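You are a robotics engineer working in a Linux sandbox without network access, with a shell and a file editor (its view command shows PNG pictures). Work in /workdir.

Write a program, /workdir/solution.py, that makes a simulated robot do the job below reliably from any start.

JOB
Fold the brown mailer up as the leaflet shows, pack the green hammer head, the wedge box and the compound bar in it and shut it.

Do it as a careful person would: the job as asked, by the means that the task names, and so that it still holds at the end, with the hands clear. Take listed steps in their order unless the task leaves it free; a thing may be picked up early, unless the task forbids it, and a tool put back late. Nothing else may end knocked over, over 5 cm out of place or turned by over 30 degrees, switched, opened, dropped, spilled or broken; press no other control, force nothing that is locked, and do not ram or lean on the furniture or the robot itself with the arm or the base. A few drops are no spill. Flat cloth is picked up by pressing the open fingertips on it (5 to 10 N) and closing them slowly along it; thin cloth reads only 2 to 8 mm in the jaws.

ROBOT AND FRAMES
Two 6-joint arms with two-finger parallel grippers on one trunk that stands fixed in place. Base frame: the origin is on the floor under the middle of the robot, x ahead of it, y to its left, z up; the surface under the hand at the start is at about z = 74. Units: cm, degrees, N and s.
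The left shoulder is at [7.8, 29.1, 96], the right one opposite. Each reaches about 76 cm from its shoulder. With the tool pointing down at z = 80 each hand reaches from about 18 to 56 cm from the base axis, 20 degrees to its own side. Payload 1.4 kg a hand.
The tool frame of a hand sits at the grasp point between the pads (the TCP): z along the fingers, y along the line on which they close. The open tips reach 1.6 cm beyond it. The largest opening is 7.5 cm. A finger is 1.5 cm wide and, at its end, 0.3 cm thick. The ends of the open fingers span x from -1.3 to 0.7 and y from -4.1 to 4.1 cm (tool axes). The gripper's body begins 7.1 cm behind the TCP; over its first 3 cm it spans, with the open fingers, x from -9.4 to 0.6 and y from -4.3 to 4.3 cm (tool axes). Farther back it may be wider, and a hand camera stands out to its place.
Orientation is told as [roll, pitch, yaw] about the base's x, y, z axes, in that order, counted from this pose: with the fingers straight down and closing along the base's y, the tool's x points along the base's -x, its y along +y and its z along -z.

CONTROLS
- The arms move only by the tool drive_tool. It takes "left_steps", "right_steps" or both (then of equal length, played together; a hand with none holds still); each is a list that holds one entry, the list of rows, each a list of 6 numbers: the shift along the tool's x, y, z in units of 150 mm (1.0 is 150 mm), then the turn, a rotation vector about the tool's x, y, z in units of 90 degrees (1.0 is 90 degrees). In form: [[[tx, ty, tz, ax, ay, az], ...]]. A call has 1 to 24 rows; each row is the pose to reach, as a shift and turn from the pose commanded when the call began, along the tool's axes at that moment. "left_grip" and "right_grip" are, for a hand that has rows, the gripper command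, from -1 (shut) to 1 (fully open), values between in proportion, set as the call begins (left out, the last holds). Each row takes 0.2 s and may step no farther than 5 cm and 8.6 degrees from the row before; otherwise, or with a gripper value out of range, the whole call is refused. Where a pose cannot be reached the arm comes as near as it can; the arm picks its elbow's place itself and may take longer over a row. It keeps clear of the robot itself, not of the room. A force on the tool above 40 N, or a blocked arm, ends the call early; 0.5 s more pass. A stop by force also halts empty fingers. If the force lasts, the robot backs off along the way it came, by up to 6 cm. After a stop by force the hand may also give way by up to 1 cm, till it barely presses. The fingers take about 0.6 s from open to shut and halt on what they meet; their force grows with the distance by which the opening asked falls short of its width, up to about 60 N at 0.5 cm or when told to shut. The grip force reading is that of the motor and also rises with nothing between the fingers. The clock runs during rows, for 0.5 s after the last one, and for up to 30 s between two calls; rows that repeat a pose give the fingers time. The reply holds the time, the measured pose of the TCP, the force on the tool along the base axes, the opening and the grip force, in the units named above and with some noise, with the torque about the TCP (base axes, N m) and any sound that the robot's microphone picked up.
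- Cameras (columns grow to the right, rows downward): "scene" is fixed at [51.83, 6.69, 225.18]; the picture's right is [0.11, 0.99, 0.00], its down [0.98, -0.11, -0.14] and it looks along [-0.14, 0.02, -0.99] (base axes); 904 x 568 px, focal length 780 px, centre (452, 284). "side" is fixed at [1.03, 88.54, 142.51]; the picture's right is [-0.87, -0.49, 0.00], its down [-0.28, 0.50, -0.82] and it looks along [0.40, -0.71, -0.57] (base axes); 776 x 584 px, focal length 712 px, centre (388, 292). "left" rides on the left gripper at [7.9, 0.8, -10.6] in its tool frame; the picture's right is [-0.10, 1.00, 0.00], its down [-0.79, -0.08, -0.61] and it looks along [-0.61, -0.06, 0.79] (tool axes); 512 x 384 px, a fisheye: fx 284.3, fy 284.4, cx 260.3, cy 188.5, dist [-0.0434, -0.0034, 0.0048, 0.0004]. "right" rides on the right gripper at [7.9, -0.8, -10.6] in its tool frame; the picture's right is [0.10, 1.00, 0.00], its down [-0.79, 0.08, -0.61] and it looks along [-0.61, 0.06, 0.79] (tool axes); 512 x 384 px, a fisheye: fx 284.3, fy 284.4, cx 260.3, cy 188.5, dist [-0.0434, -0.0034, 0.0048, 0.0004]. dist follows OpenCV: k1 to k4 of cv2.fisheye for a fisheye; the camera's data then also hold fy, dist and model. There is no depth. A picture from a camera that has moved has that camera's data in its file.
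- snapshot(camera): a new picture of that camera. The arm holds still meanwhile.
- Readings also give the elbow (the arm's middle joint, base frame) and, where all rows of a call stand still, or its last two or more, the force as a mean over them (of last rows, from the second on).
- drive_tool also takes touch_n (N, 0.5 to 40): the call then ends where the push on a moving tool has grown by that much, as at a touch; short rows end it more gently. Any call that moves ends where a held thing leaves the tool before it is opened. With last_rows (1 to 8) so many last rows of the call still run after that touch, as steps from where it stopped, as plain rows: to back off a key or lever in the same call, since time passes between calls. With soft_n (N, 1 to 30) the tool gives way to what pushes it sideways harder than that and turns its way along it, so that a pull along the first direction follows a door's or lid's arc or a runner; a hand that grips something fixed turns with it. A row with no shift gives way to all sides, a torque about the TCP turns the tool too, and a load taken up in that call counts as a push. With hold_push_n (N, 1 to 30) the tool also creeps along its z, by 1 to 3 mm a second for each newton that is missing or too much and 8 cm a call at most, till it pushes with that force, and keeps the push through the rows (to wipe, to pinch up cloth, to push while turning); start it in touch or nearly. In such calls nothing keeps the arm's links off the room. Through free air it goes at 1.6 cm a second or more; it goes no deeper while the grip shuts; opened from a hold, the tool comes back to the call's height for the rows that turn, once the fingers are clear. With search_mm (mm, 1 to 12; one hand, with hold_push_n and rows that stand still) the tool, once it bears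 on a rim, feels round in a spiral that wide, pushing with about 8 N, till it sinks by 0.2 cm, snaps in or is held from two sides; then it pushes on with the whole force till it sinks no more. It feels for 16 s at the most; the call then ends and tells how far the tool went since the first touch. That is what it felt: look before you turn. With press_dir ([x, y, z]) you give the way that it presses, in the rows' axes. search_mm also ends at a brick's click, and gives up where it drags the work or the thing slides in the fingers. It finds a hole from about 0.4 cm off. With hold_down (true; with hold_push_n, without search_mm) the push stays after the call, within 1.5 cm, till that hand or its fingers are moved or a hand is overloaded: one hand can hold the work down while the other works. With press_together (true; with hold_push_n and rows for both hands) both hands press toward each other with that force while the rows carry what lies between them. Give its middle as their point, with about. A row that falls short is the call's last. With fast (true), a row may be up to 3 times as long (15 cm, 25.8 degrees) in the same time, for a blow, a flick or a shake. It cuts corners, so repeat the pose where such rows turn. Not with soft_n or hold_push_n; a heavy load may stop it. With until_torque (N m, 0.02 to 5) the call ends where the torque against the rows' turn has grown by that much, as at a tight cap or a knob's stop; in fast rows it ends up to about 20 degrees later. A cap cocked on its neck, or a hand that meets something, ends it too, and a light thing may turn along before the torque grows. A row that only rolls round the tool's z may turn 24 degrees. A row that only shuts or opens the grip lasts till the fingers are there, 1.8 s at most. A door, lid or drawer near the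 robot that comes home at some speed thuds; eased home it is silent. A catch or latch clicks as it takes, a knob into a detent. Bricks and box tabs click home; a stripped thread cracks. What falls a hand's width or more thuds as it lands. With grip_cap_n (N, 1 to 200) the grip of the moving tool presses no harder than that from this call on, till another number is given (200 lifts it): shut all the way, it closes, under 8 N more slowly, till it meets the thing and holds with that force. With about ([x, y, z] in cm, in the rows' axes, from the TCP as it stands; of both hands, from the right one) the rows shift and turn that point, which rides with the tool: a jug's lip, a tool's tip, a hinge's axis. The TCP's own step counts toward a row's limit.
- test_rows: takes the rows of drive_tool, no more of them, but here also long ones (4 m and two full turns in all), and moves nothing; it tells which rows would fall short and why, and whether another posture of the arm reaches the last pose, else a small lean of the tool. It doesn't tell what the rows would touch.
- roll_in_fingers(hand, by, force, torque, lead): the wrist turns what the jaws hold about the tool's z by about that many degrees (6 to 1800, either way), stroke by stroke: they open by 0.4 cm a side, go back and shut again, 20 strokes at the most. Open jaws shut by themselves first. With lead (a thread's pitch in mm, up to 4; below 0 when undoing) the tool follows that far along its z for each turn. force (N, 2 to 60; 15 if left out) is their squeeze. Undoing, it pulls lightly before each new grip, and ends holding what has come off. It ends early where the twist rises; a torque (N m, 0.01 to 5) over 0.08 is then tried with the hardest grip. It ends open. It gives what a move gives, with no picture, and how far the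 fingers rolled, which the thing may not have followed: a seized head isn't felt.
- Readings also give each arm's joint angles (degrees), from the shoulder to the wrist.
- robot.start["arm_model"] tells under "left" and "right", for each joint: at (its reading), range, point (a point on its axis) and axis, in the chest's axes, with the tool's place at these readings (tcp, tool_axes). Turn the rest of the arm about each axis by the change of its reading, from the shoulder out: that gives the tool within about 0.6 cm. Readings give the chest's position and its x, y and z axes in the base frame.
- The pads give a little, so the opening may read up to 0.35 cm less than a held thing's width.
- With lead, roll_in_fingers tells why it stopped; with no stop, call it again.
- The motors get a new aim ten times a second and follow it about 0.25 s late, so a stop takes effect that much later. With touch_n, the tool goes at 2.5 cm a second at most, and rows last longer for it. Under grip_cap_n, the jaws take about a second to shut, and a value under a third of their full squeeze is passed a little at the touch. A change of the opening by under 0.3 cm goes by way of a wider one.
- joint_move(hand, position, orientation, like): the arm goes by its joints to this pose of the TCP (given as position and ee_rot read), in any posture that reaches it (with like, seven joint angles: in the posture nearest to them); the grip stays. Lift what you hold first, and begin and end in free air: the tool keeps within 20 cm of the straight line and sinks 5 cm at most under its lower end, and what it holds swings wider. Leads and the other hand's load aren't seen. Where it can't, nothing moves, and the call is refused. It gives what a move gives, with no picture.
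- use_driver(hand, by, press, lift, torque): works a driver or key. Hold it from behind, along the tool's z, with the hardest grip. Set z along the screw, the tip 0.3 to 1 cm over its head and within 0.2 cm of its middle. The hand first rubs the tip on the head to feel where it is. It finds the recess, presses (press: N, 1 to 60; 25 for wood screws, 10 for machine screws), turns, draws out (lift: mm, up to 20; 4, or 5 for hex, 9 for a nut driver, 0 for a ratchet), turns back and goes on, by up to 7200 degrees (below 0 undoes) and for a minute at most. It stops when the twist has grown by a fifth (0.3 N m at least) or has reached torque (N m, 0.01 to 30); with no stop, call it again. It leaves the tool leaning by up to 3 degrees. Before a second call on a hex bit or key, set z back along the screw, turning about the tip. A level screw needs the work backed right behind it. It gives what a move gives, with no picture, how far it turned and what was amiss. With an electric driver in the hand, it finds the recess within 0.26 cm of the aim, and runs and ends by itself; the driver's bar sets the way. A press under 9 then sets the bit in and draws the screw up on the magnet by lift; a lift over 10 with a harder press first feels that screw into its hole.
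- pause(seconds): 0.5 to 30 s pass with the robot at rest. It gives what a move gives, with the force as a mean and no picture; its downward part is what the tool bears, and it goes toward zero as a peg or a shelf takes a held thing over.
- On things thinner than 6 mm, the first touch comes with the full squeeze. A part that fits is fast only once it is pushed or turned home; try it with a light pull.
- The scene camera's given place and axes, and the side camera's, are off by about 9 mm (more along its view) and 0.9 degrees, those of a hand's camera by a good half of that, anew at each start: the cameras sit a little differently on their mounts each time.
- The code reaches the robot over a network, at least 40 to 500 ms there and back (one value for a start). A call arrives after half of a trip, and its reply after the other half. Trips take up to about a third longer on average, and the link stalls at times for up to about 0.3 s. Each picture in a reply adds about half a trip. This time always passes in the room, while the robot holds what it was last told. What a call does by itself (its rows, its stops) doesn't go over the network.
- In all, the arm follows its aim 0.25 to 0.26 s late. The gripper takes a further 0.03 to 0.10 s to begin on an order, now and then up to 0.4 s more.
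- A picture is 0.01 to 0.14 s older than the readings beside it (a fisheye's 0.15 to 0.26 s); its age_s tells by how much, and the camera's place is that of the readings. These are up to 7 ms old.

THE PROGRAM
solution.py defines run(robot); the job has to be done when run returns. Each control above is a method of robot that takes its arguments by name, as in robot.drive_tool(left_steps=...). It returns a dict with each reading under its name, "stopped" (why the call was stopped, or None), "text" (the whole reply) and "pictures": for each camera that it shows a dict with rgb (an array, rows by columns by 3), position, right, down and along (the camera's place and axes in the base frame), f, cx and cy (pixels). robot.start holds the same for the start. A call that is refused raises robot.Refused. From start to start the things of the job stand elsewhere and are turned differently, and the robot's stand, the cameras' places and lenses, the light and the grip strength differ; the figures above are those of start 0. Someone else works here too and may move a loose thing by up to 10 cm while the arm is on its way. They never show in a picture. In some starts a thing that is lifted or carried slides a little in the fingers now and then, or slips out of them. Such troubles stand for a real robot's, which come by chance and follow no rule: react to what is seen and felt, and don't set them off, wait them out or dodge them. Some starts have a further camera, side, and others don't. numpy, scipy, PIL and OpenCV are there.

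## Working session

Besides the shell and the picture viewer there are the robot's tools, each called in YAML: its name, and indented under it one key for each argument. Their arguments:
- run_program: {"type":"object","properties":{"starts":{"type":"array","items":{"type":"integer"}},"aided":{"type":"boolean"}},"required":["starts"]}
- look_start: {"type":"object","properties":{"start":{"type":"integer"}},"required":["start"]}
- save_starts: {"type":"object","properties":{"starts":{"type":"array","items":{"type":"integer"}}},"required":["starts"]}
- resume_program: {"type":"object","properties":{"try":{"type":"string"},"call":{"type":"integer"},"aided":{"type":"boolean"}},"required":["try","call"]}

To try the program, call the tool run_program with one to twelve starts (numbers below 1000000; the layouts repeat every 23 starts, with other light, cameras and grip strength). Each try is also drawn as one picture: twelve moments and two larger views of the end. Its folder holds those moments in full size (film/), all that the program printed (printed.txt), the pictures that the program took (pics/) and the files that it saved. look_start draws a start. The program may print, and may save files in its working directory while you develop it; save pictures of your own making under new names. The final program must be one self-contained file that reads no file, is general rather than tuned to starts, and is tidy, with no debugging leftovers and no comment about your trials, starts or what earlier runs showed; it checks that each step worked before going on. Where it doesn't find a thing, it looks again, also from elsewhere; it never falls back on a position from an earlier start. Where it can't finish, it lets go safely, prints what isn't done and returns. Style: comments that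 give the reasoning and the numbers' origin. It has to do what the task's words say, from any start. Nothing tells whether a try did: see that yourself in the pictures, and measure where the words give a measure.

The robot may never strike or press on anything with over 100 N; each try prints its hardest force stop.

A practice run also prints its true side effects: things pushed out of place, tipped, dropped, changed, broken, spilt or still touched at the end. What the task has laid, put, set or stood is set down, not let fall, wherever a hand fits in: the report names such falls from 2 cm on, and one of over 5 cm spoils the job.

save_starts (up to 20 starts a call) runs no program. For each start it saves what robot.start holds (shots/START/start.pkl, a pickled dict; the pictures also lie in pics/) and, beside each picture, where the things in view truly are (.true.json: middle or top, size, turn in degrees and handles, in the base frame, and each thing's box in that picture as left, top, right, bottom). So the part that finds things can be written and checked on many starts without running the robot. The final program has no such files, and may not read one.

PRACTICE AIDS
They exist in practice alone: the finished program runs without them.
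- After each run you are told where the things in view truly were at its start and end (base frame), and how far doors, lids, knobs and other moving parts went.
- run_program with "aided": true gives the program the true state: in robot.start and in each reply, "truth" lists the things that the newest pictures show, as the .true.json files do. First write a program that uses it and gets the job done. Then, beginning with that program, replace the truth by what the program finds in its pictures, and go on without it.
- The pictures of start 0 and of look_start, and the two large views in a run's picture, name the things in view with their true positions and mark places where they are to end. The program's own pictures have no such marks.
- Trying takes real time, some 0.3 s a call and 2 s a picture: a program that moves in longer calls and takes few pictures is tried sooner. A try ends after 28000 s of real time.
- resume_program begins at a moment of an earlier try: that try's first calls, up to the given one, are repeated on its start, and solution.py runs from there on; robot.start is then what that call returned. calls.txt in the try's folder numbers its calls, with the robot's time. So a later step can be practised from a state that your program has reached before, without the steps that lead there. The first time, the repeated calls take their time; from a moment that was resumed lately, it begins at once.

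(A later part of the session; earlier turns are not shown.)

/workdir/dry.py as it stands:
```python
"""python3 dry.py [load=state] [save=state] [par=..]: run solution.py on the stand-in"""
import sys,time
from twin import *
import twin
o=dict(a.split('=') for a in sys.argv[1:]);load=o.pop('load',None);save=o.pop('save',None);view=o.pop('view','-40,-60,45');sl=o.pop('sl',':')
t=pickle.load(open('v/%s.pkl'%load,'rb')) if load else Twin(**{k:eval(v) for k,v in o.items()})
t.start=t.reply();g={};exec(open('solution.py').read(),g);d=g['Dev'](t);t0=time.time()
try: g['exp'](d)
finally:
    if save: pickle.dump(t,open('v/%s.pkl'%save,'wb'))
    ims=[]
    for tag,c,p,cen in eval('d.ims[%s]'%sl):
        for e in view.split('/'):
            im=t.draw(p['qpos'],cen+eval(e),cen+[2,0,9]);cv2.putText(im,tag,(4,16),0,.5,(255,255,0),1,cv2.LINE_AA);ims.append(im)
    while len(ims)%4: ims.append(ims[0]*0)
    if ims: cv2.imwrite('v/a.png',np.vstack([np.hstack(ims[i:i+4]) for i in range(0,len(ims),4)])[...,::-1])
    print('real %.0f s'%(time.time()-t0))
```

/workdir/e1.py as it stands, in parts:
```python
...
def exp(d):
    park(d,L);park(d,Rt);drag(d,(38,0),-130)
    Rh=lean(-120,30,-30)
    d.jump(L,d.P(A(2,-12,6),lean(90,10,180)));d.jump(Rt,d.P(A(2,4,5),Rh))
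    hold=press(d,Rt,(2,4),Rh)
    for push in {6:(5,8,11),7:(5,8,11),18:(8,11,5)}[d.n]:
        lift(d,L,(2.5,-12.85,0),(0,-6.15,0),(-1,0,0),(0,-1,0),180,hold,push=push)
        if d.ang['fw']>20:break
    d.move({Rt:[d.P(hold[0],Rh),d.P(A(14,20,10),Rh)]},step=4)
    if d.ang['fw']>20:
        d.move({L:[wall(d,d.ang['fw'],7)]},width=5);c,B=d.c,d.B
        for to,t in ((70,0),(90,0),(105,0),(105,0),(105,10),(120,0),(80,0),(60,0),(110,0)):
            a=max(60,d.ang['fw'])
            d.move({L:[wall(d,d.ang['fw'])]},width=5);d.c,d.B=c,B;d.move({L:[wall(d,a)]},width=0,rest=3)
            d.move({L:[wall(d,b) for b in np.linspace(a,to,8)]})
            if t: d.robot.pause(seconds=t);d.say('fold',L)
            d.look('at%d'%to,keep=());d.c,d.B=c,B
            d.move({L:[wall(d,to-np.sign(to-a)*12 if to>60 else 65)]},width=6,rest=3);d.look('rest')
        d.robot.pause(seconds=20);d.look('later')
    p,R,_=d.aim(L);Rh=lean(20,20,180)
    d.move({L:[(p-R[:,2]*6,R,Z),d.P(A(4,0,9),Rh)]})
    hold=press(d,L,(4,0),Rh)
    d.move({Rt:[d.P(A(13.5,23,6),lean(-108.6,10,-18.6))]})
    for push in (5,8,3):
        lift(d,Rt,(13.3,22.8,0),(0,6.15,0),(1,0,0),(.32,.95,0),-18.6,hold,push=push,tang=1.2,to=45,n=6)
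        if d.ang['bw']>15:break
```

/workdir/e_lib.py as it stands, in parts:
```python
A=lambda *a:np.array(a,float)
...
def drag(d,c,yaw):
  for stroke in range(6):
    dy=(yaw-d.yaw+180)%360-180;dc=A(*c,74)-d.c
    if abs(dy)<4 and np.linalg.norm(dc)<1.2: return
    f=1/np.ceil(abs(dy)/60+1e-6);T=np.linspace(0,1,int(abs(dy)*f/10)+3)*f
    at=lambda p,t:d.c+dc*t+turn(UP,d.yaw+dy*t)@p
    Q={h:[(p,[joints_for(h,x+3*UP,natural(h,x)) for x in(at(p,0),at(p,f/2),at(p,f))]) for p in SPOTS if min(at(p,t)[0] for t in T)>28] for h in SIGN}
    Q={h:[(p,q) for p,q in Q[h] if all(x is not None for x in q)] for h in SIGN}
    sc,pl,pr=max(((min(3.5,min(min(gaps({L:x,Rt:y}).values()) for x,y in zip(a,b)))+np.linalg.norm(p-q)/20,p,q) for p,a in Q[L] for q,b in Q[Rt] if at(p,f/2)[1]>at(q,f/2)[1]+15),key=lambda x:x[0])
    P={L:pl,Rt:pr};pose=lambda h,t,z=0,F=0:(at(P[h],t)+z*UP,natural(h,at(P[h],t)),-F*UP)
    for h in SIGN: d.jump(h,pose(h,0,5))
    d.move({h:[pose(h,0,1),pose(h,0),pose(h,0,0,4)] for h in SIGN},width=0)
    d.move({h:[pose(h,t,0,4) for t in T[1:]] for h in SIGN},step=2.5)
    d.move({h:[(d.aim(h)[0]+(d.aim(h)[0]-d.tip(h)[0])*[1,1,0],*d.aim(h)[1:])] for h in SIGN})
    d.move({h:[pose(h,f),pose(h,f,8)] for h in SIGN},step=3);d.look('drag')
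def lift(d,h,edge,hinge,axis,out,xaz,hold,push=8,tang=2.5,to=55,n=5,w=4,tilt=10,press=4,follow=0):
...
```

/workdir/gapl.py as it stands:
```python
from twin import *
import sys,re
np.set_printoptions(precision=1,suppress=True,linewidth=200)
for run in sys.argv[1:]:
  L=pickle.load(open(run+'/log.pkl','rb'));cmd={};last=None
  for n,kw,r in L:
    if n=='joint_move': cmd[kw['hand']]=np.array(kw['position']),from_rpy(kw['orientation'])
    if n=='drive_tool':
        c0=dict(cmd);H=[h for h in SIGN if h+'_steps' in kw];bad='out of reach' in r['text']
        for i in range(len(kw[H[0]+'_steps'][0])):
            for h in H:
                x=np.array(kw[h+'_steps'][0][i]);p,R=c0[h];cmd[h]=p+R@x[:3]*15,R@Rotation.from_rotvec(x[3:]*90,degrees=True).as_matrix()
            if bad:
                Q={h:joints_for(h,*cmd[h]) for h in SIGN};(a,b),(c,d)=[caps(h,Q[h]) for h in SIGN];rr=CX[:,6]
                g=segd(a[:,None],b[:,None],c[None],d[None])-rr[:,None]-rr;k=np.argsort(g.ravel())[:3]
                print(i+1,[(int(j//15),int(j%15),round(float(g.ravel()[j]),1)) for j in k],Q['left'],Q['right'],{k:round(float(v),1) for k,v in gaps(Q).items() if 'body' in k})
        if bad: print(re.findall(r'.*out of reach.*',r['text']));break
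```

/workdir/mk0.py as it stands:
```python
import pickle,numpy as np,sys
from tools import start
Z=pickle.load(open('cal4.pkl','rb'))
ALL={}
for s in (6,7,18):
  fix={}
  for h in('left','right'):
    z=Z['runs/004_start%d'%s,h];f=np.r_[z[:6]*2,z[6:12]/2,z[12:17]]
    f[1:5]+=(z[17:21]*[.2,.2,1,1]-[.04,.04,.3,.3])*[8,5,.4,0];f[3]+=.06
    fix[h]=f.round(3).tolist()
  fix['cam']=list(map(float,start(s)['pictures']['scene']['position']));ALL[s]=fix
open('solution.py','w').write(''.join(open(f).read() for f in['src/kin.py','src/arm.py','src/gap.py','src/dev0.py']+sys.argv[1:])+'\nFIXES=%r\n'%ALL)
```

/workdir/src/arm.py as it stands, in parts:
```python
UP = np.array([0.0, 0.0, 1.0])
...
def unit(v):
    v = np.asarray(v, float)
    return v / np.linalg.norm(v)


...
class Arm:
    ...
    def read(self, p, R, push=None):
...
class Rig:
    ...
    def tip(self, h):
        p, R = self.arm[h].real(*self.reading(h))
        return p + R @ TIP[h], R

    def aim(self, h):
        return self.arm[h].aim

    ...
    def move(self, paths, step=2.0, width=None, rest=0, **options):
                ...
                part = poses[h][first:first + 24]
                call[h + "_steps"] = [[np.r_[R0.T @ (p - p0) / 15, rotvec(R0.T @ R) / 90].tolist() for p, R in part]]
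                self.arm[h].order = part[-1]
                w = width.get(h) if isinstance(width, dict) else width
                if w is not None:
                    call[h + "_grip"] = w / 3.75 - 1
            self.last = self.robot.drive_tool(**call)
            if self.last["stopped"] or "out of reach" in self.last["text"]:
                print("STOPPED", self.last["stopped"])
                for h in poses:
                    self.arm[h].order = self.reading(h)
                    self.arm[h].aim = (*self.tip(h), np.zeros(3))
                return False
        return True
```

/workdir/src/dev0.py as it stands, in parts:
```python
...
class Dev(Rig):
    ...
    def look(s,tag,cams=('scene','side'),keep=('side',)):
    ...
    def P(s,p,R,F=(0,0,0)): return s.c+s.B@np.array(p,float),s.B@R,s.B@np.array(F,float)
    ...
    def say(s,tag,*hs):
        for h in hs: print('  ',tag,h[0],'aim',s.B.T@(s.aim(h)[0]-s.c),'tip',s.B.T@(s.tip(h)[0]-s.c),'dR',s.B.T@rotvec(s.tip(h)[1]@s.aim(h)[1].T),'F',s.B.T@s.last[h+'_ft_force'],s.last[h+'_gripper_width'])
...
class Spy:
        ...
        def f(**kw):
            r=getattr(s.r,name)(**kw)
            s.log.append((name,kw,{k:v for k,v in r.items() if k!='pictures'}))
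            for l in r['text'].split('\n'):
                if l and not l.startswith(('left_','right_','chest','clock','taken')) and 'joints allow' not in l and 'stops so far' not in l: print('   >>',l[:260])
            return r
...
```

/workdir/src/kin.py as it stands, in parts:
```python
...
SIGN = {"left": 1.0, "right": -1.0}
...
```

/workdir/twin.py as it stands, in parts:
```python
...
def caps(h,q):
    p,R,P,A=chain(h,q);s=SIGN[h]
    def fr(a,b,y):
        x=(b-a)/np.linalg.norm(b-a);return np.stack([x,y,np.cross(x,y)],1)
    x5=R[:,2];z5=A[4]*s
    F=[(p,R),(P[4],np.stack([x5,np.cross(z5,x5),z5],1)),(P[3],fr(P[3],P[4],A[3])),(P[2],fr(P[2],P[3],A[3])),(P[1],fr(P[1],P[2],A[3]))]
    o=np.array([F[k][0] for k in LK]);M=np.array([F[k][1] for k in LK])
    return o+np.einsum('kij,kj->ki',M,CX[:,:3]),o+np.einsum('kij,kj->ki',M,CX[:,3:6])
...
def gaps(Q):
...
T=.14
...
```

View /workdir/v/a.png

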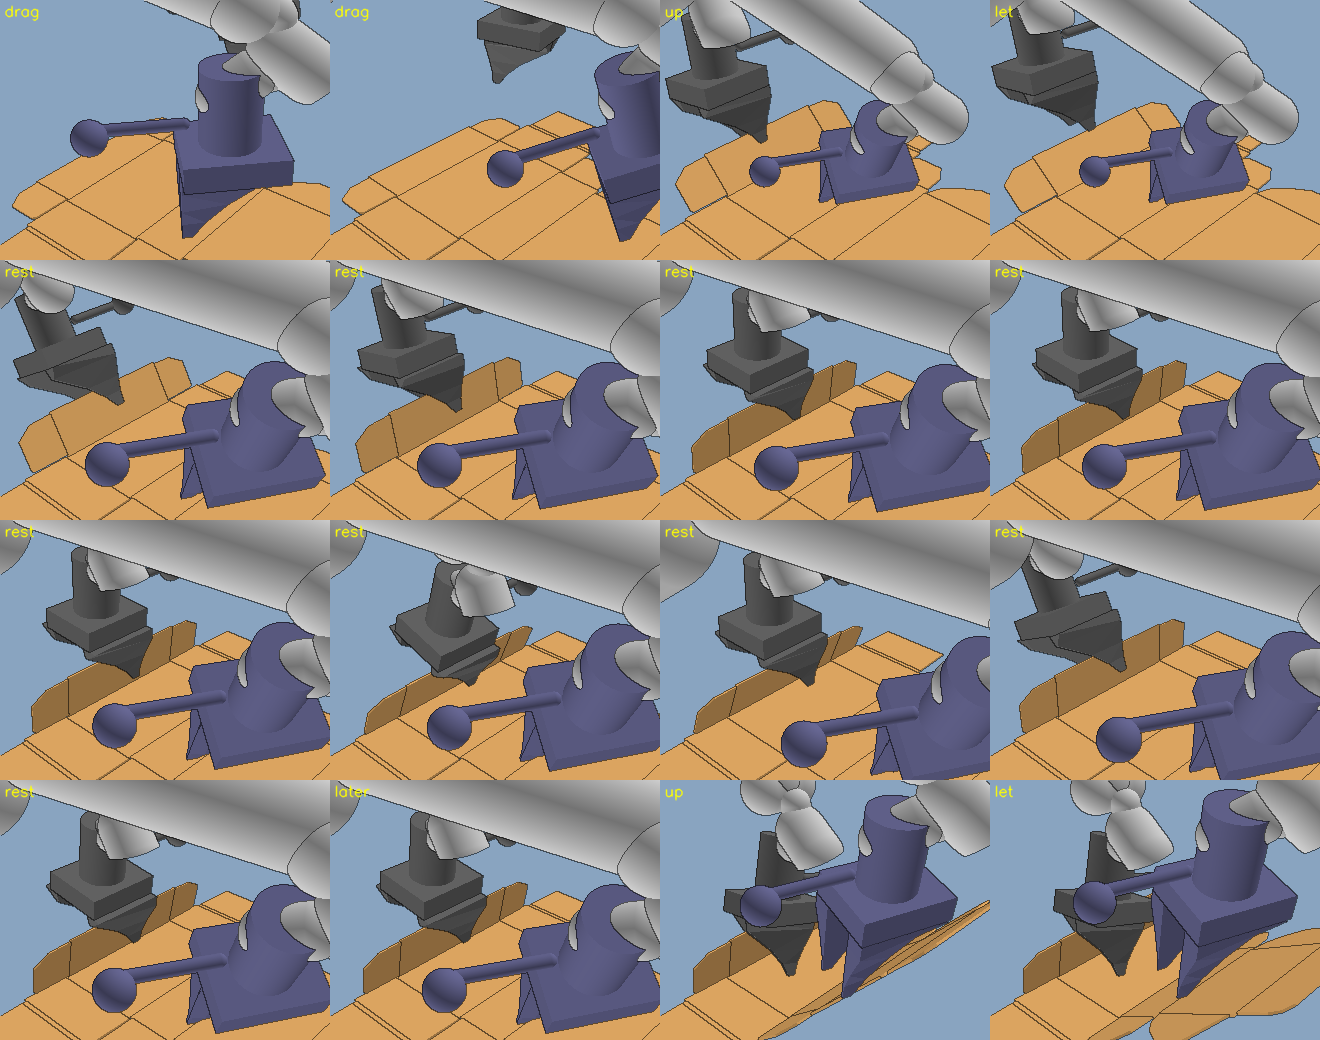

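run_program:
  starts: [18]
  aided: true

```text
start 18: the program crashed; ended at 55 s after 51 calls; force stops 0; side effects: post box is still touched; picture: runs/016_start18/film.png
truly, at the start (base frame, cm): brown mailer middle [37.3, -3.6, 74.1], turned -98.0 degrees; green hammer head middle [37.7, 41.1, 75.1], turned 177.0 degrees; brown mailer inside top [37.7, -3.7, 74.3], turned -98.0 degrees; wedge box middle [49.4, -35.2, 74.9], turned -61.0 degrees; compound bar middle [31.2, -35.1, 74.9], turned -4.0 degrees; brown mailer left front ear middle [29.7, 10.3, 74.1], turned to -0.0 degrees (shut 90.0, open 0.0); brown mailer left outer wall middle [39.1, 10.0, 74.1], turned to 0.0 degrees (shut 90.0, open 0.0); brown mailer left wall top middle [39.6, 13.6, 74.1], turned to 0.0 degrees (shut 90.0, open 0.0); brown mailer front wall middle [27.9, -2.3, 74.1], turned to 0.0 degrees (shut 90.0, open 0.0); brown mailer left inner wall middle [40.1, 17.2, 74.1], turned to 0.0 degrees (shut 90.0, open 0.0); brown mailer left back ear middle [48.3, 7.8, 74.1], turned to 0.0 degrees (shut 90.0, open 0.0); brown mailer back wall middle [46.7, -4.9, 74.1], turned to -0.0 degrees (shut 90.0, open 0.0); brown mailer right front ear middle [26.3, -15.0, 74.1], turned to -0.0 degrees (shut 90.0, open 0.0); brown mailer right outer wall middle [35.4, -17.2, 74.1], turned to 0.0 degrees (shut 90.0, open 0.0); brown mailer left lid wing middle [57.6, 5.4, 74.1], turned to 0.0 degrees (shut 90.0, open 0.0); brown mailer lid middle [56.0, -6.2, 74.1], turned to -0.0 degrees (shut 90.0, open 0.0)
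truly, at the end (base frame, cm): brown mailer middle [37.3, -0.6, 74.1], turned -127.0 degrees; green hammer head middle [37.7, 41.1, 75.1], turned 177.0 degrees; brown mailer inside top [37.6, -0.8, 74.3], turned -127.0 degrees; wedge box middle [49.4, -35.2, 74.9], turned -61.0 degrees; compound bar middle [31.2, -35.1, 74.9], turned -4.0 degrees; brown mailer back wall middle [44.9, -6.3, 74.1], turned to 0.0 degrees (shut 90.0, open 0.0); brown mailer front wall middle [29.7, 5.1, 74.1], turned to -0.0 degrees (shut 90.0, open 0.0); brown mailer right back ear middle [37.2, -16.4, 74.2], turned to 0.0 degrees (shut 90.0, open 0.0); brown mailer right outer wall middle [29.1, -11.6, 74.1], turned to 0.0 degrees (shut 90.0, open 0.0); brown mailer right front ear middle [22.2, -5.2, 74.2], turned to 0.1 degrees (shut 90.0, open 0.0); brown mailer lid middle [52.4, -11.9, 74.1], turned to -0.0 degrees (shut 90.0, open 0.0); brown mailer right wall top middle [26.9, -14.5, 74.2], turned to 0.0 degrees (shut 90.0, open 0.0); brown mailer left back ear middle [52.5, 4.0, 74.2], turned to 0.1 degrees (shut 90.0, open 0.0); brown mailer left front ear middle [37.5, 15.2, 74.2], turned to 0.0 degrees (shut 90.0, open 0.0); brown mailer left outer wall middle [45.5, 10.4, 74.1], turned to 0.0 degrees (shut 90.0, open 0.0); brown mailer right lid wing middle [45.4, -21.3, 74.2], turned to 0.1 degrees (shut 90.0, open 0.0)
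truly, parts that move: brown mailer left front ear turns from 90 (shut) to 0 (open) degrees: -0 at the start, -0 to 0.1 on the way, 0 at the end; brown mailer left outer wall turns from 90 (shut) to 0 (open) degrees: 0 at the start, 0 to 0 on the way, 0 at the end; brown mailer left wall top turns from 90 (shut) to 0 (open) degrees: 0 at the start, 0 to 0 on the way, 0 at the end; brown mailer front wall turns from 90 (shut) to 0 (open) degrees: 0 at the start, 0 to 0 on the way, -0 at the end; brown mailer left inner wall turns from 90 (shut) to 0 (open) degrees: 0 at the start, 0 to 0 on the way, 0 at the end; brown mailer left back ear turns from 90 (shut) to 0 (open) degrees: 0 at the start, 0 to 0.1 on the way, 0.1 at the end; brown mailer back wall turns from 90 (shut) to 0 (open) degrees: -0 at the start, -0 to -0 on the way, 0 at the end; brown mailer right front ear turns from 90 (shut) to 0 (open) degrees: -0 at the start, -0 to 0.1 on the way, 0.1 at the end

STOPPED None
   push l aim [  2.2  -12.06   5.15] tip [  2.2  -12.06   5.15] dR [0. 0. 0.] F [-0.42 -1.44  2.2 ] 4.0
   push r aim [1.99 3.74 0.46] tip [1.99 3.74 0.46] dR [0. 0. 0.] F [0.18 0.26 0.9 ] 0.01
   up l aim [ 2.5  -8.02  5.84] tip [ 3.24 -4.59  6.52] dR [ 7.16 -1.45 -0.86] F [-0.3 -1.6  1.5] 4.0
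up t 40.5 [37.3 -0.6] -127.0 0  
let t 42.8 [37.3 -0.6] -127.0 0  
   >> left hand out of reach, approached as far as the arm can: row 3 (row 3: the arm would meet the robot's body; short by 1.0 cm and 0.0 degrees)
STOPPED None
   push l aim [  2.5  -10.88   0.35] tip [ 4.4  -4.19  2.79] dR [12.55 -3.04 -0.83] F [ 0.62  0.84 -1.2 ] 4.0
   push r aim [2.  4.  0.3] tip [2.1  3.56 0.12] dR [-0.46 -0.35  0.53] F [ 3.01  4.65 17.9 ] 0.01
   up l aim [ 2.5  -8.02  5.84] tip [ 3.45 -4.22  6.18] dR [ 7.76 -1.54 -0.83] F [-0.2 -1.4  1.7] 4.0
up t 49.0 [37.3 -0.6] -127.0 0  
let t 51.0 [37.3 -0.6] -127.0 0  
   >> left hand out of reach, approached as far as the arm can: row 3 (row 3: the arm would meet the robot's body; short by 1.3 cm and 0.0 degrees)
STOPPED None
   >> left hand out of reach, approached as far as the arm can: row 1 (row 1: the arm would meet the robot's body; short by 0.8 cm and 0.0 degrees)
STOPPED None
   push l aim [  2.56 -11.28   4.15] tip [  2.56 -11.28   4.15] dR [0. 0. 0.] F [-1.12 -0.34  0.2 ] 4.0
   push r aim [2.11 3.93 0.08] tip [2.11 3.93 0.08] dR [0. 0. 0.] F [-0.26 -0.82 16.  ] 0.01
Traceback (most recent call last):
  File "solution.py", line 264, in run
    try: exp(d)
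         ~~~^^^
  File "solution.py", line 314, in exp
    lift(d,L,(2.5,-12.85,0),(0,-6.15,0),(-1,0,0),(0,-1,0),180,hold,push=push)
    ~~~~^^^^^^^^^^^^^^^^^^^^^^^^^^^^^^^^^^^^^^^^^^^^^^^^^^^^^^^^^^^^^^^^^^^^^
  File "solution.py", line 300, in lift
    d.move({h:path},step=4)
    ~~~~~~^^^^^^^^^^^^^^^^^
  File "solution.py", line 181, in move
    self.last = self.robot.drive_tool(**call)
                ~~~~~~~~~~~~~~~~~~~~~^^^^^^^^
  File "solution.py", line 256, in f
    r=getattr(s.r,name)(**kw)
Refused: row 1 steps farther than a row can; nothing moved
```

```bash
cd /workdir && python3 gapl.py runs/016_start18; head -12 runs/016_start18/printed.txt; python3 -c "
from twin import *
np.set_printoptions(precision=1,suppress=True,linewidth=200)
L=pickle.load(open('runs/016_start18/log.pkl','rb'))
r=L[-1][2];q=np.delete(r['left_joint angles'],2);a,b=caps('left',q);print(q);print(np.c_[a,b,CX[:,6]],gaps({'left':q,'right':np.delete(r['right_joint angles'],2)}))
"
```

```text
1 [(10, 13, 11.0), (10, 14, 11.2), (2, 7, 12.0)] [ 60.1  18.7 126.3  25.6  92.1 -66. ] [25.4 60.5 81.9 41.9 68.5  2.9] {'bodyl': -0.0, 'bodyr': 4.0}
2 [(10, 13, 11.5), (2, 7, 11.7), (10, 14, 11.7)] [ 60.6  20.9 127.1  22.6  92.2 -65.5] [25.4 60.5 81.9 41.9 68.5  2.9] {'bodyl': -0.2, 'bodyr': 4.0}
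3 [(2, 7, 11.5), (10, 13, 12.0), (10, 14, 12.4)] [ 60.7  23.3 127.9  19.5  92.2 -65.5] [25.4 60.5 81.9 41.9 68.5  2.9] {'bodyl': -0.2, 'bodyr': 4.0}
4 [(2, 7, 11.5), (10, 7, 11.9), (4, 7, 12.3)] [ 60.7  25.7 128.6  16.4  92.2 -65.4] [25.4 60.5 81.9 41.9 68.5  2.9] {'bodyl': -0.2, 'bodyr': 4.0}
5 [(10, 7, 11.5), (2, 7, 12.3), (4, 7, 12.8)] [ 60.7  27.2 129.3  16.1  91.3 -65.3] [25.4 60.5 81.9 41.9 68.5  2.9] {'bodyl': -0.7, 'bodyr': 4.0}
["left hand out of reach, approached as far as the arm can: row 3 (row 3: the arm would meet the robot's body; short by 1.5 cm and 0.0 degrees)"]
drag t 13.5 [36.1 -2.5] -120.0 0  
drag t 22.3 [36.7 -1.3] -124.0 0  
drag t 30.8 [37.3 -0.6] -127.0 0  
   >> left hand out of reach, approached as far as the arm can: row 3 (row 3: the arm would meet the robot's body; short by 1.5 cm and 0.0 degrees)
   >> stopped in row 3 (left hand): the arm was blocked (arm near the robot's body); the commanded pose is now the measured one
STOPPED stopped in row 3 (left hand): the arm was blocked (arm near the robot's body); the commanded pose is now the measured one
   >> left hand out of reach, approached as far as the arm can: row 1 (row 1: the arm would meet the robot's body; short by 0.6 cm and 0.0 degrees)
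STOPPED None
   push l aim [  2.2  -12.06   5.15] tip [  2.2  -12.06   5.15] dR [0. 0. 0.] F [-0.42 -1.44  2.2 ] 4.0
   push r aim [1.99 3.74 0.46] tip [1.99 3.74 0.46] dR [0. 0. 0.] F [0.18 0.26 0.9 ] 0.01
   up l aim [ 2.5  -8.02  5.84] tip [ 3.24 -4.59  6.52] dR [ 7.16 -1.45 -0.86] F [-0.3 -1.6  1.5] 4.0
up t 40.5 [37.3 -0.6] -127.0 0  
[ 60.1  21.1 124.4  25.2  92.2 -65.7]
[[ 27.1   3.5  78.9  28.    2.   87.6   0.5]
 [ 25.5   4.6  78.5  21.6   6.6  86.3   0.5]
 [ 27.1   3.5  78.9  23.5  -4.7  86.4   0.5]
 [ 25.5   4.6  78.5  17.1  -0.1  85.1   0.5]
 [ 22.5  -3.1  88.8  18.2  -0.   87.9   1.7]
 [ 26.9   2.9  89.   22.4   6.1  88.1   1.7]
 [ 22.4   1.7  90.   21.8   2.3  94.9   3.1]
 [ 30.9  12.4  91.7  29.3  13.6  91.4   1.6]
 [ 24.8   5.7  91.8  29.5  12.2  91.6   0.7]
 [ 21.4   3.3  94.4  22.7   1.   96.9   2.9]
 [ 23.7  -0.7  99.4  25.3  -3.6  97.5   3.6]
 [ 23.2   0.1 102.4  23.4  -0.3  97.1   2.4]
 [ 19.8   2.3 103.5  23.    4.1 103.5   3.6]
 [ 14.7  14.8 119.8  21.2   3.6 104.1   4.1]
 [  7.   28.3  96.   11.7  20.2 120.3   5.2]] {'arm': np.float64(10.842463810483174), 'hand': np.float64(10.393129574031446), 'bodyl': np.float64(0.465597923154337), 'liml': np.float64(50.599999999999994), 'bodyr': np.float64(3.9864204582178955), 'limr': np.float64(43.5)}
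```

```bash
cd /workdir && python3 - <<'E'
s=open('e_lib.py').read()
s=s.replace("""    d.move({h:[pose(h,t,0,4) for t in T[1:]] for h in SIGN},step=2.5)
    d.move({h:[(d.aim(h)[0]+(d.aim(h)[0]-d.tip(h)[0])*[1,1,0],*d.aim(h)[1:])] for h in SIGN})
""","""    d.say('pressed',L,Rt)
    pull=lambda h,t:(*pose(h,t)[:2],5*(.5*unit(at(P[h],t+.01)-at(P[h],t))-UP))
    d.move({h:[pull(h,t) for t in T] for h in SIGN},step=1.5);d.say('dragged',L,Rt)
""")
open('e_lib.py','w').write(s)
s=open('src/arm.py').read().replace('print("STOPPED", self.last["stopped"])','raise RuntimeError(self.last["stopped"])');open('src/arm.py','w').write(s)
s=open('src/dev0.py').read().replace("    try: exp(d)\n","    try: exp(d)\n    except Exception as e:\n        import traceback;print('FAIL',repr(e)[:200],[(f.name,f.lineno) for f in traceback.extract_tb(e.__traceback__)]);d.look('fail')\n");open('src/dev0.py','w').write(s)
s=open('e1.py').read().replace("(38,0),-130","(40,0),-135").replace("A(2,-12,6)","A(-1,-12,6)").replace("A(2,4,5)","A(-1,4,5)").replace("(2,4),Rh","(-1,4),Rh").replace("(2.5,-12.85,0)","(-2,-12.85,0)").replace("r=3,u=0","r=3,u=-4")
open('e1.py','w').write(s)
E
python3 mk0.py e_lib.py e1.py && python3 dry.py c=37.3,-3.6 yaw=-98 sl=:0 2>&1 | awk 'NR<22||NR>50'
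```

```text
   pressed l aim [-12.5  -9.5   0.3] tip [-12.32  -9.49   0.28] dR [ 0.05 -0.19 -0.61] F [1.07 0.35 3.71] -0.09
   pressed r aim [ 4.  27.   0.3] tip [ 3.86 26.87  0.57] dR [-0.11 -0.18  0.53] F [-0.71  0.82  4.96] -0.09
   dragged l aim [-19.64   2.11   0.3 ] tip [-19.15   1.85   0.28] dR [-0.26 -0.7  -0.15] F [ 1.19 -5.96  5.21] -0.09
   dragged r aim [15.5  21.33  0.3 ] tip [14.84 21.5   0.44] dR [0.37 0.78 0.32] F [-4.    5.95  4.78] -0.09
drag t 12.3 [39.5 -0.3] -132 0  
      L f0:lfe=6 R f0:tf=9 | 
   push l aim [ -2.   -10.88   0.35] tip [ -1.74 -10.72   0.42] dR [ 0.57 -0.28  0.05] F [ 1.25 -9.91  4.87] 4.03
   push r aim [-1.   4.   0.3] tip [-1.02  4.01  0.37] dR [ 0.23 -0.02  0.18] F [-0.18  4.03 15.23] -0.09
   up l aim [-2.   -8.02  5.84] tip [-1.76 -8.77  5.16] dR [-1.31 -0.39  0.33] F [ 0.98 -8.51  2.98] 4.02
up t 21.7 [39.6 -0.4] -132 0 fw=44.9 
      L f0:fw=11 L f0:table=11 R f0:floor=16 | 
let t 22.6 [39.6 -0.4] -132 0 fw=37.7 
      L f0:fw=7 R f0:floor=8 | 
at70 t 30.1 [40.  -0.7] -132 1 fw=68 
      L f0:fw=12 L f1:fw=11 R f0:floor=7 | 
rest t 31.6 [40.6 -1.3] -132 0 fw=59.9 
      L f0:fw=7 L f1:fw=7 | 
at90 t 35.7 [40.  -0.7] -132 0 fw=88.7 
      L f0:fw=12 L f1:fw=11 | 
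rest t 37.2 [40.5 -1.2] -132 0 fw=80.7 
      L f0:fw=7 L f1:fw=7 | 
rest t 78.4 [40.  -0.7] -132 0 fw=101.4 
      L f0:fw=7 L f1:fw=7 | 
later t 78.4 [40.  -0.7] -132 0 fw=101.4 
       | 
   push r aim [12.67 20.93  0.35] tip [12.47 21.    0.39] dR [0.29 0.22 0.39] F [0.36 6.48 3.93] 4.02
   push l aim [ 4.  -0.   0.3] tip [3.76 0.08 0.46] dR [ 0.12  0.32 -0.06] F [-1.47 -2.06 15.61] -0.09
   up r aim [12.67 16.06 12.12] tip [12.5  16.19 12.18] dR [0.19 0.33 0.29] F [-1.36  6.55  3.48] 4.02
up t 89.2 [40.  -0.7] -132 0 bw=38.6 fw=101.4 l=8 rlw=4.4 
      L f0:floor=15 R f0:rlw=6 R f0:table=55 | 
let t 89.9 [40.  -0.7] -132 0 bw=29.5 fw=101.4 
      L f0:floor=15 R f0:rlw=5 | 
real 15 s
```

run_program:
  starts: [18]
  aided: true

```text
start 18: the program ran to its end; ended at 98 s after 81 calls; force stops 0; side effects: post box is still touched; picture: runs/017_start18/film.png
truly, at the start (base frame, cm): brown mailer middle [37.3, -3.6, 74.1], turned -98.0 degrees; green hammer head middle [37.7, 41.1, 75.1], turned 177.0 degrees; brown mailer inside top [37.7, -3.7, 74.3], turned -98.0 degrees; wedge box middle [49.4, -35.2, 74.9], turned -61.0 degrees; compound bar middle [31.2, -35.1, 74.9], turned -4.0 degrees; brown mailer left front ear middle [29.7, 10.3, 74.1], turned to -0.0 degrees (shut 90.0, open 0.0); brown mailer left outer wall middle [39.1, 10.0, 74.1], turned to 0.0 degrees (shut 90.0, open 0.0); brown mailer left wall top middle [39.6, 13.6, 74.1], turned to 0.0 degrees (shut 90.0, open 0.0); brown mailer front wall middle [27.9, -2.3, 74.1], turned to 0.0 degrees (shut 90.0, open 0.0); brown mailer left inner wall middle [40.1, 17.2, 74.1], turned to 0.0 degrees (shut 90.0, open 0.0); brown mailer left back ear middle [48.3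, 7.8, 74.1], turned to 0.0 degrees (shut 90.0, open 0.0); brown mailer back wall middle [46.7, -4.9, 74.1], turned to -0.0 degrees (shut 90.0, open 0.0); brown mailer right front ear middle [26.3, -15.0, 74.1], turned to -0.0 degrees (shut 90.0, open 0.0); brown mailer right outer wall middle [35.4, -17.2, 74.1], turned to 0.0 degrees (shut 90.0, open 0.0); brown mailer left lid wing middle [57.6, 5.4, 74.1], turned to 0.0 degrees (shut 90.0, open 0.0); brown mailer lid middle [56.0, -6.2, 74.1], turned to -0.0 degrees (shut 90.0, open 0.0)
truly, at the end (base frame, cm): brown mailer middle [39.3, -0.6, 74.1], turned -132.0 degrees; green hammer head middle [37.7, 41.1, 75.1], turned 177.0 degrees; brown mailer inside top [39.6, -0.9, 74.3], turned -132.0 degrees; wedge box middle [49.4, -35.2, 74.9], turned -61.0 degrees; compound bar middle [31.2, -35.1, 74.9], turned -4.0 degrees; brown mailer front wall middle [32.2, 5.7, 74.2], turned to 0.5 degrees (shut 90.0, open 0.0); brown mailer right outer wall middle [30.2, -10.9, 74.2], turned to 0.1 degrees (shut 90.0, open 0.0); brown mailer back wall middle [46.4, -6.9, 74.2], turned to 0.2 degrees (shut 90.0, open 0.0); brown mailer right front ear middle [23.8, -3.9, 74.2], turned to 0.1 degrees (shut 90.0, open 0.0); brown mailer right back ear middle [37.8, -16.4, 74.2], turned to 0.1 degrees (shut 90.0, open 0.0); brown mailer right wall top middle [27.7, -13.6, 74.2], turned to 0.0 degrees (shut 90.0, open 0.0); brown mailer right lid wing middle [45.6, -21.9, 74.2], turned to 0.8 degrees (shut 90.0, open 0.0); brown mailer left outer wall middle [48.4, 9.6, 74.2], turned to 0.1 degrees (shut 90.0, open 0.0); brown mailer right inner wall middle [25.3, -16.3, 74.2], turned to -0.0 degrees (shut 90.0, open 0.0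); brown mailer left front ear middle [40.7, 15.1, 74.2], turned to 0.0 degrees (shut 90.0, open 0.0); brown mailer left back ear middle [54.7, 2.7, 74.2], turned to 0.2 degrees (shut 90.0, open 0.0)
truly, parts that move: brown mailer left front ear turns from 90 (shut) to 0 (open) degrees: -0 at the start, -0 to 0.2 on the way, 0 at the end; brown mailer left outer wall turns from 90 (shut) to 0 (open) degrees: 0 at the start, 0 to 0.1 on the way, 0.1 at the end; brown mailer left wall top turns from 90 (shut) to 0 (open) degrees: 0 at the start, 0 to 0.2 on the way, 0.1 at the end; brown mailer front wall turns from 90 (shut) to 0 (open) degrees: 0 at the start, 0 to 0.5 on the way, 0.5 at the end; brown mailer left inner wall turns from 90 (shut) to 0 (open) degrees: 0 at the start, 0 to 0 on the way, 0 at the end; brown mailer left back ear turns from 90 (shut) to 0 (open) degrees: 0 at the start, 0 to 0.2 on the way, 0.2 at the end; brown mailer back wall turns from 90 (shut) to 0 (open) degrees: -0 at the start, -0 to 0.5 on the way, 0.2 at the end; brown mailer right front ear turns from 90 (shut) to 0 (open) degrees: -0 at the start, -0 to 0.1 on the way, 0.1 at the end
9  0.46 -0.23] F [ 1.88 -1.69  2.2 ] 0.01
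   dragged r aim [ 4.89 26.56  0.3 ] tip [ 4.53 26.78  0.48] dR [0.48 0.61 0.26] F [-4.75  2.21  4.7 ] 0.01
drag t 30.8 [39.4 -0.6] -132.0 0  
   push l aim [ -2.   -10.88   0.35] tip [-1.12 -5.04  2.5 ] dR [11.38 -1.03 -2.05] F [ 0.32 -2.   -0.1 ] 3.99
   push r aim [-1.   4.   0.3] tip [-0.78  3.95  0.1 ] dR [ 0.18 -0.49  0.29] F [ 2.57  4.47 16.6 ] 0.01
   up l aim [-2.   -8.02  5.84] tip [-1.42 -4.53  6.79] dR [ 7.18 -0.68 -1.88] F [-1.13 -1.29  1.1 ] 3.99
up t 41.5 [39.4 -0.6] -132.0 0  
let t 43.7 [39.4 -0.6] -132.0 0  
   push l aim [ -2.   -10.88   0.35] tip [-1.06 -2.46  4.03] dR [16.39 -0.83 -2.96] F [ 0.52 -2.22 -1.4 ] 3.99
   push r aim [-1.   4.   0.3] tip [-0.77  3.78  0.09] dR [-0.68 -0.53  0.27] F [ 0.12  4.95 15.1 ] 0.01
   up l aim [-2.   -8.02  5.84] tip [-1.17 -3.87  6.63] dR [ 8.45 -1.03 -2.43] F [-0.18 -0.7   0.2 ] 3.99
up t 50.0 [39.3 -0.5] -132.0 0  
let t 52.1 [39.3 -0.5] -132.0 0  
   push l aim [ -2.   -10.88   0.35] tip [ -1.79 -10.51   0.24] dR [ 0.76 -0.44 -0.54] F [-0.86 -6.96  2.4 ] 4.01
   push r aim [-1.   4.   0.3] tip [-0.77  4.03  0.09] dR [-0.44 -0.34  0.08] F [ 0.22  2.89 14.6 ] 0.01
   up l aim [-2.   -8.02  5.84] tip [-1.52 -5.14  6.71] dR [ 6.22 -0.45 -1.32] F [-0.38 -3.17  0.2 ] 3.99
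up t 58.2 [39.3 -0.6] -132.0 0  
let t 60.1 [39.3 -0.6] -132.0 0  
   push r aim [12.67 20.93  0.35] tip [12.51 20.75  0.42] dR [-0.29  0.02 -0.01] F [3.58 3.49 5.5 ] 4.0
   push l aim [ 4.  -0.   0.3] tip [ 4.17 -0.39  0.08] dR [-0.69  0.33 -0.19] F [ 0.06 -2.91 14.8 ] 0.0
   up r aim [12.67 16.06 12.12] tip [12.13 14.17 11.28] dR [-3.82  0.21  0.11] F [-1.95  2.01 -0.5 ] 4.01
up t 75.7 [39.3 -0.6] -132.0 0  
let t 77.6 [39.3 -0.6] -132.0 0  
   push r aim [12.67 20.93  0.35] tip [12.25 20.52  0.45] dR [-1.    0.4  -0.03] F [6.33 5.97 5.3 ] 4.06
   push l aim [ 4.  -0.   0.3] tip [ 4.15 -0.36  0.07] dR [-0.69  0.43 -0.19] F [-0.56 -6.56 15.4 ] 0.0
   up r aim [12.67 16.06 12.12] tip [11.82 13.05 10.82] dR [-5.16 -0.17  0.43] F [-0.48  1.58 -1.6 ] 4.02
up t 85.0 [39.3 -0.6] -132.0 0  
let t 87.2 [39.3 -0.6] -132.0 0  
   push r aim [12.67 20.93  0.35] tip [12.49 21.2   0.41] dR [ 0.14  0.28 -0.1 ] F [1.71 2.88 4.2 ] 4.02
   push l aim [ 4.  -0.   0.3] tip [ 4.08 -0.39  0.05] dR [-0.98  0.63 -0.29] F [-0.51  2.36 16.7 ] 0.0
   up r aim [12.67 16.06 12.12] tip [12.29 14.81 11.61] dR [-2.71  0.01  0.15] F [-5.38  4.03  0.6 ] 3.99
up t 94.7 [39.3 -0.6] -132.0 0  
let t 96.5 [39.3 -0.6] -132.0 0
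```

```bash
cd /workdir && head -15 runs/017_start18/printed.txt; for r in 008 009 010 011; do echo == $r; grep -v ">>" runs/${r}_start6/printed.txt | cut -c1-150 | head -44; done | head -120
```

```text
   pressed l aim [-12.5  -9.5   0.3] tip [-12.43  -9.67   0.04] dR [-0.18 -0.05 -0.12] F [2.41 1.55 3.5 ] 0.01
   pressed r aim [ 4.  27.   0.3] tip [ 3.96 26.9   0.57] dR [-0.4  -0.17  0.28] F [-0.2  -0.73  4.5 ] 0.01
   dragged l aim [-19.64   2.11   0.3 ] tip [-19.76   2.18  -0.22] dR [ 0.41  0.62 -0.33] F [-0.89 -5.88  2.2 ] 0.01
   dragged r aim [15.5  21.33  0.3 ] tip [14.76 22.31  0.47] dR [2.18 1.32 0.1 ] F [-3.    4.83  4.1 ] 0.01
drag t 13.8 [37.9 -2.6] -124.0 0  
   pressed l aim [-12.5  -9.5   0.3] tip [-12.41  -9.75   0.09] dR [-0.55  0.05  0.01] F [0.33 0.94 3.8 ] 0.01
   pressed r aim [ 4.  27.   0.3] tip [ 4.05 26.92  0.55] dR [-0.16  0.   -0.01] F [-2.99  4.26  5.  ] 0.01
   dragged l aim [-17.41  -6.65   0.3 ] tip [-17.53  -6.83   0.03] dR [ 0.14  0.54 -0.33] F [ 2.39 -5.87  4.7 ] 0.01
   dragged r aim [ 5.75 26.03  0.3 ] tip [ 5.04 26.49  0.43] dR [1.3  1.34 0.3 ] F [-1.48  2.38  4.6 ] 0.01
drag t 22.6 [38.7 -1.4] -129.0 0  
   pressed l aim [-12.5  -9.5   0.3] tip [-12.47  -9.74   0.04] dR [-0.22 -0.1   0.01] F [0.06 0.56 5.3 ] 0.01
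   pressed r aim [ 4.  27.   0.3] tip [ 4.01 27.    0.52] dR [-0.06 -0.05  0.07] F [-3.52  1.65  3.8 ] 0.01
   dragged l aim [-15.33  -8.01   0.3 ] tip [-15.47  -8.18   0.07] dR [-0.19  0.46 -0.23] F [ 1.88 -1.69  2.2 ] 0.01
   dragged r aim [ 4.89 26.56  0.3 ] tip [ 4.53 26.78  0.48] dR [0.48 0.61 0.26] F [-4.75  2.21  4.7 ] 0.01
drag t 30.8 [39.4 -0.6] -132.0 0  
== 008
EXC out of reach right [48.42 -4.01 87.53]
   in l aim [-5.01 -9.92  0.04] tip [ -5.13 -10.77   0.37] F [-0.98 -2.35  2.8 ] 1.95 []
   25 l aim [-5.01 -9.66  2.41] tip [-5.09 -9.99  2.03] F [ 0.4  -0.08 -1.2 ] 1.93 []
front arc25 t 13.1 [42.6  0. ] -96.0 0 {}
   50 l aim [-5.01 -8.37  4.09] tip [-5.13 -8.54  3.74] F [-2.95 -2.52  0.  ] 1.93 []
front arc50 t 16.6 [42.6  0. ] -96.0 0 {}
off t 20.0 [42.6  0. ] -96.0 0 {}
   90 l aim [-5.01 -6.52  5.18] tip [-5.01 -6.59  5.4 ] F [-1.46 -1.46  0.3 ] 0.01 []
push90 t 26.1 [42.6  0. ] -96.0 0 {}
off t 29.7 [42.6  0. ] -96.0 0 {}
   120 l aim [-5.01 -3.88  4.67] tip [-5.04 -4.06  4.74] F [-1.8  -1.09  1.1 ] 0.01 []
push120 t 37.6 [42.6  0. ] -96.0 0 {}
off t 41.4 [42.6  0. ] -96.0 0 {}
   150 l aim [-5.01 -1.85  2.9 ] tip [-5.07 -2.1   3.07] F [-1.95 -2.52  1.5 ] 0.01 []
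push150 t 49.3 [42.8  0. ] -97.0 0 {}
off t 53.2 [42.8  0. ] -97.0 0 {}
later t 70.2 [42.8  0. ] -97.0 0 {}
   in l aim [-21.31  -0.01   0.04] tip [-23.12   0.4    0.4 ] F [-4.69  2.95  3.9 ] 2.03 []
   25 l aim [-20.37  -0.01   5.48] tip [-20.82  -0.1    5.02] F [-0.75  4.44 -1.2 ] 2.01 []
side arc25 t 89.5 [42.8  0. ] -97.0 0 {'liw': 0.5, 'lwt': 0.7}
   50 l aim [-17.17  -0.01   9.65] tip [-17.54  -0.23   9.23] F [-0.24 -0.53 -0.2 ] 2.01 []
side arc50 t 93.8 [42.8  0. ] -97.0 0 {'liw': 0.5, 'lwt': 0.7}
off t 97.4 [42.8  0. ] -97.0 0 {'liw': 0.5, 'lwt': 0.7}
later t 114.3 [42.8  0. ] -97.0 0 {'liw': 0.5, 'lwt': 0.7}
== 009
   hold r aim [ 3. -0.  0.] tip [3.15 0.18 0.59] F [ 0.15 -2.8  21.2 ] 6.99
held t 8.3 [41.8 -0.3] -93.0 0 {}
   in 20 3 l aim [-23.31  -1.5    0.23] tip [-23.15  -1.4    0.52] F [-3.52  0.32  0.6 ] 1.99
     0.6 [-24.07  -1.47   0.26] [0.7, -0.0, -0.0] [41.8 -0.3]
     1.2 [-23.12  -1.56   1.29] [0.7, -0.0, -0.0] [41.8 -0.3]
z t 17.3 [41.8 -0.3] -93.0 0 {'low': 0.7}
off t 20.7 [41.8 -0.3] -93.0 0 {'low': 0.7}
   in 0 3 l aim [-23.25  -0.    -0.2 ] tip [-23.     0.12   0.26] F [-3.2  -0.07  3.5 ] 2.01
     0.6 [-22.98  -0.08   0.43] [0.0, -0.0, 0.0] [41.8 -0.3]
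     1.2 [-22.94  -0.11   0.72] [0.0, -0.0, 0.0] [41.8 -0.3]
z t 31.2 [41.8 -0.3] -93.0 0 {}
off t 34.5 [41.8 -0.3] -93.0 0 {}
   in -10 3 l aim [-24.52   1.5   -0.2 ] tip [-24.54   1.63   0.01] F [-2.65  0.86  1.8 ] 0.01
     0.6 [-24.28   1.59   0.27] [0.7, 0.1, 0.0] [41.8 -0.3]
     1.2 [-24.21   1.6    0.89] [1.8, 1.5, 1.4] [41.8 -0.3]
z t 45.2 [41.8 -0.3] -93.0 0 {'liw': 1.4, 'low': 1.8, 'lwt': 1.5}
     2 [-24.11   1.55   1.67] [3.9, 2.8, 2.6] [41.8 -0.3]
     3 [-23.97   1.59   2.5 ] [5.4, 4.6, 4.3] [41.8 -0.3]
     4.5 [-22.22   1.42   4.14] [0.2, -0.2, -0.2] [41.8 -0.3]
off t 53.6 [41.8 -0.3] -93.0 0 {}
   in 40 3 l aim [-23.48  -0.7    0.62] tip [-23.26  -0.62   1.06] F [-2.58  1.47  1.8 ] 2.03
     0.6 [-23.83  -0.84   0.66] [0.1, -0.1, -0.0] [41.8 -0.4]
     1.2 [-23.36  -0.83   1.36] [0.1, -0.1, -0.0] [41.8 -0.4]
z t 65.1 [41.8 -0.4] -93.0 0 {}
off t 68.4 [41.8 -0.4] -93.0 0 {}
   in 10 6 l aim [-23.27   0.7    0.02] tip [-22.98   0.74   0.32] F [-5.45 -1.09 -0.2 ] 2.04
     0.6 [-23.97   0.73   0.33] [0.8, -0.1, -0.0] [41.8 -0.4]
     1.2 [-23.94   0.73   0.95] [2.1, 1.3, 1.1] [41.8 -0.4]
z t 79.3 [41.8 -0.4] -93.0 0 {'liw': 1.1, 'low': 2.1, 'lwt': 1.3}
off t 82.8 [41.8 -0.4] -93.0 0 {'liw': 1.2, 'lwt': 1.2}
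== 010
EXC it found no way there; nothing moved
   in l aim [-22.52   0.     0.24] tip [-22.21  -0.13   0.29] F [-5.26 -0.98  2.9 ] 3.55
   10 l aim [-22.31   0.     2.67] tip [-22.11  -0.2    2.16] F [-3.61  0.01 -1.1 ] 3.53
side arc10 t 21.4 [41.7 -0.4] -93.0 0 {'liw': 2.8, 'low': 4.0, 'lwt': 3.2}
off t 25.0 [41.7 -0.4] -93.0 0 {'liw': 0.9, 'lwt': 0.7, 'rbe': 0.6, 'rfe': 0.6, 'row': 0.6}
   60 l aim [-13.1   -0.     4.15] tip [-18.93  -0.73   2.45] F [-11.42  -1.8    2.1 ] 3.13
push60 t 33.1 [41.6 -2.9] -89.0 0 {'liw': 12.7, 'lwt': 12.0, 'rbe': 0.5, 'rfe': 0.6}
STOPPED stopped in row 3 (right hand): the force on the tool passed its limit at 40 N (the readings are from after the stop); the commanded pose is no
off t 35.5 [41.7 -4.2] -88.0 0 {'liw': 3.7, 'rbe': 1.0, 'rfe': 0.5}
   90 l aim [-10.65   0.     4.99] tip [-10.18   0.63   5.63] F [-1.74 -1.24  0.8 ] 0.2
push90 t 44.2 [ 42.3 -15. ] -87.0 0 {'liw': 40.0, 'low': 3.3, 'lwt': 12.6}
off t 49.6 [ 41.5 -13.3] -89.0 0 {'liw': 33.8, 'lwt': 5.2}
   120 l aim [-8.11 -0.    4.49] tip [-9.3   0.66  4.4 ] F [-5.03 -1.61  0.2 ] 0.2
push120 t 60.2 [ 42.6 -25.4] -87.0 1 {'bw': 0.7, 'liw': 38.6, 'lwt': 8.1, 'rbe': 0.6}
off t 62.8 [ 43.7 -27.3] -86.0 1 {'bw': 0.6, 'liw': 46.6, 'lwt': 3.6, 'rbe': 0.6}
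later t 79.7 [ 43.8 -27.5] -86.0 1 {'bw': 0.5, 'liw': 46.5, 'lwt': 3.6, 'rbe': 0.6}
== 011
   in l aim [ -2.5  -13.12   0.1 ] tip [ -2.57 -12.65   0.3 ] F [-1.2  -5.67  3.9 ] 0.0
   20 l aim [ -2.5  -12.72   2.39] tip [-0.67 -8.71  4.45] F [ 1.41  1.68 -0.9 ] 0.0
arc20 t 16.0 [41.8 -0.3] -93.0 0 {'fw': 0.5}
   40 l aim [ -2.5  -11.55   4.41] tip [-1.72 -9.27  5.55] F [0.01 1.7  0.2 ] 0.0
arc40 t 18.5 [41.8 -0.3] -93.0 0 {'fw': 0.5}
off t 21.0 [41.8 -0.3] -93.0 0 {'fw': 0.5}
later t 53.0 [41.8 -0.3] -93.0 0 {'fw': 0.5}
```

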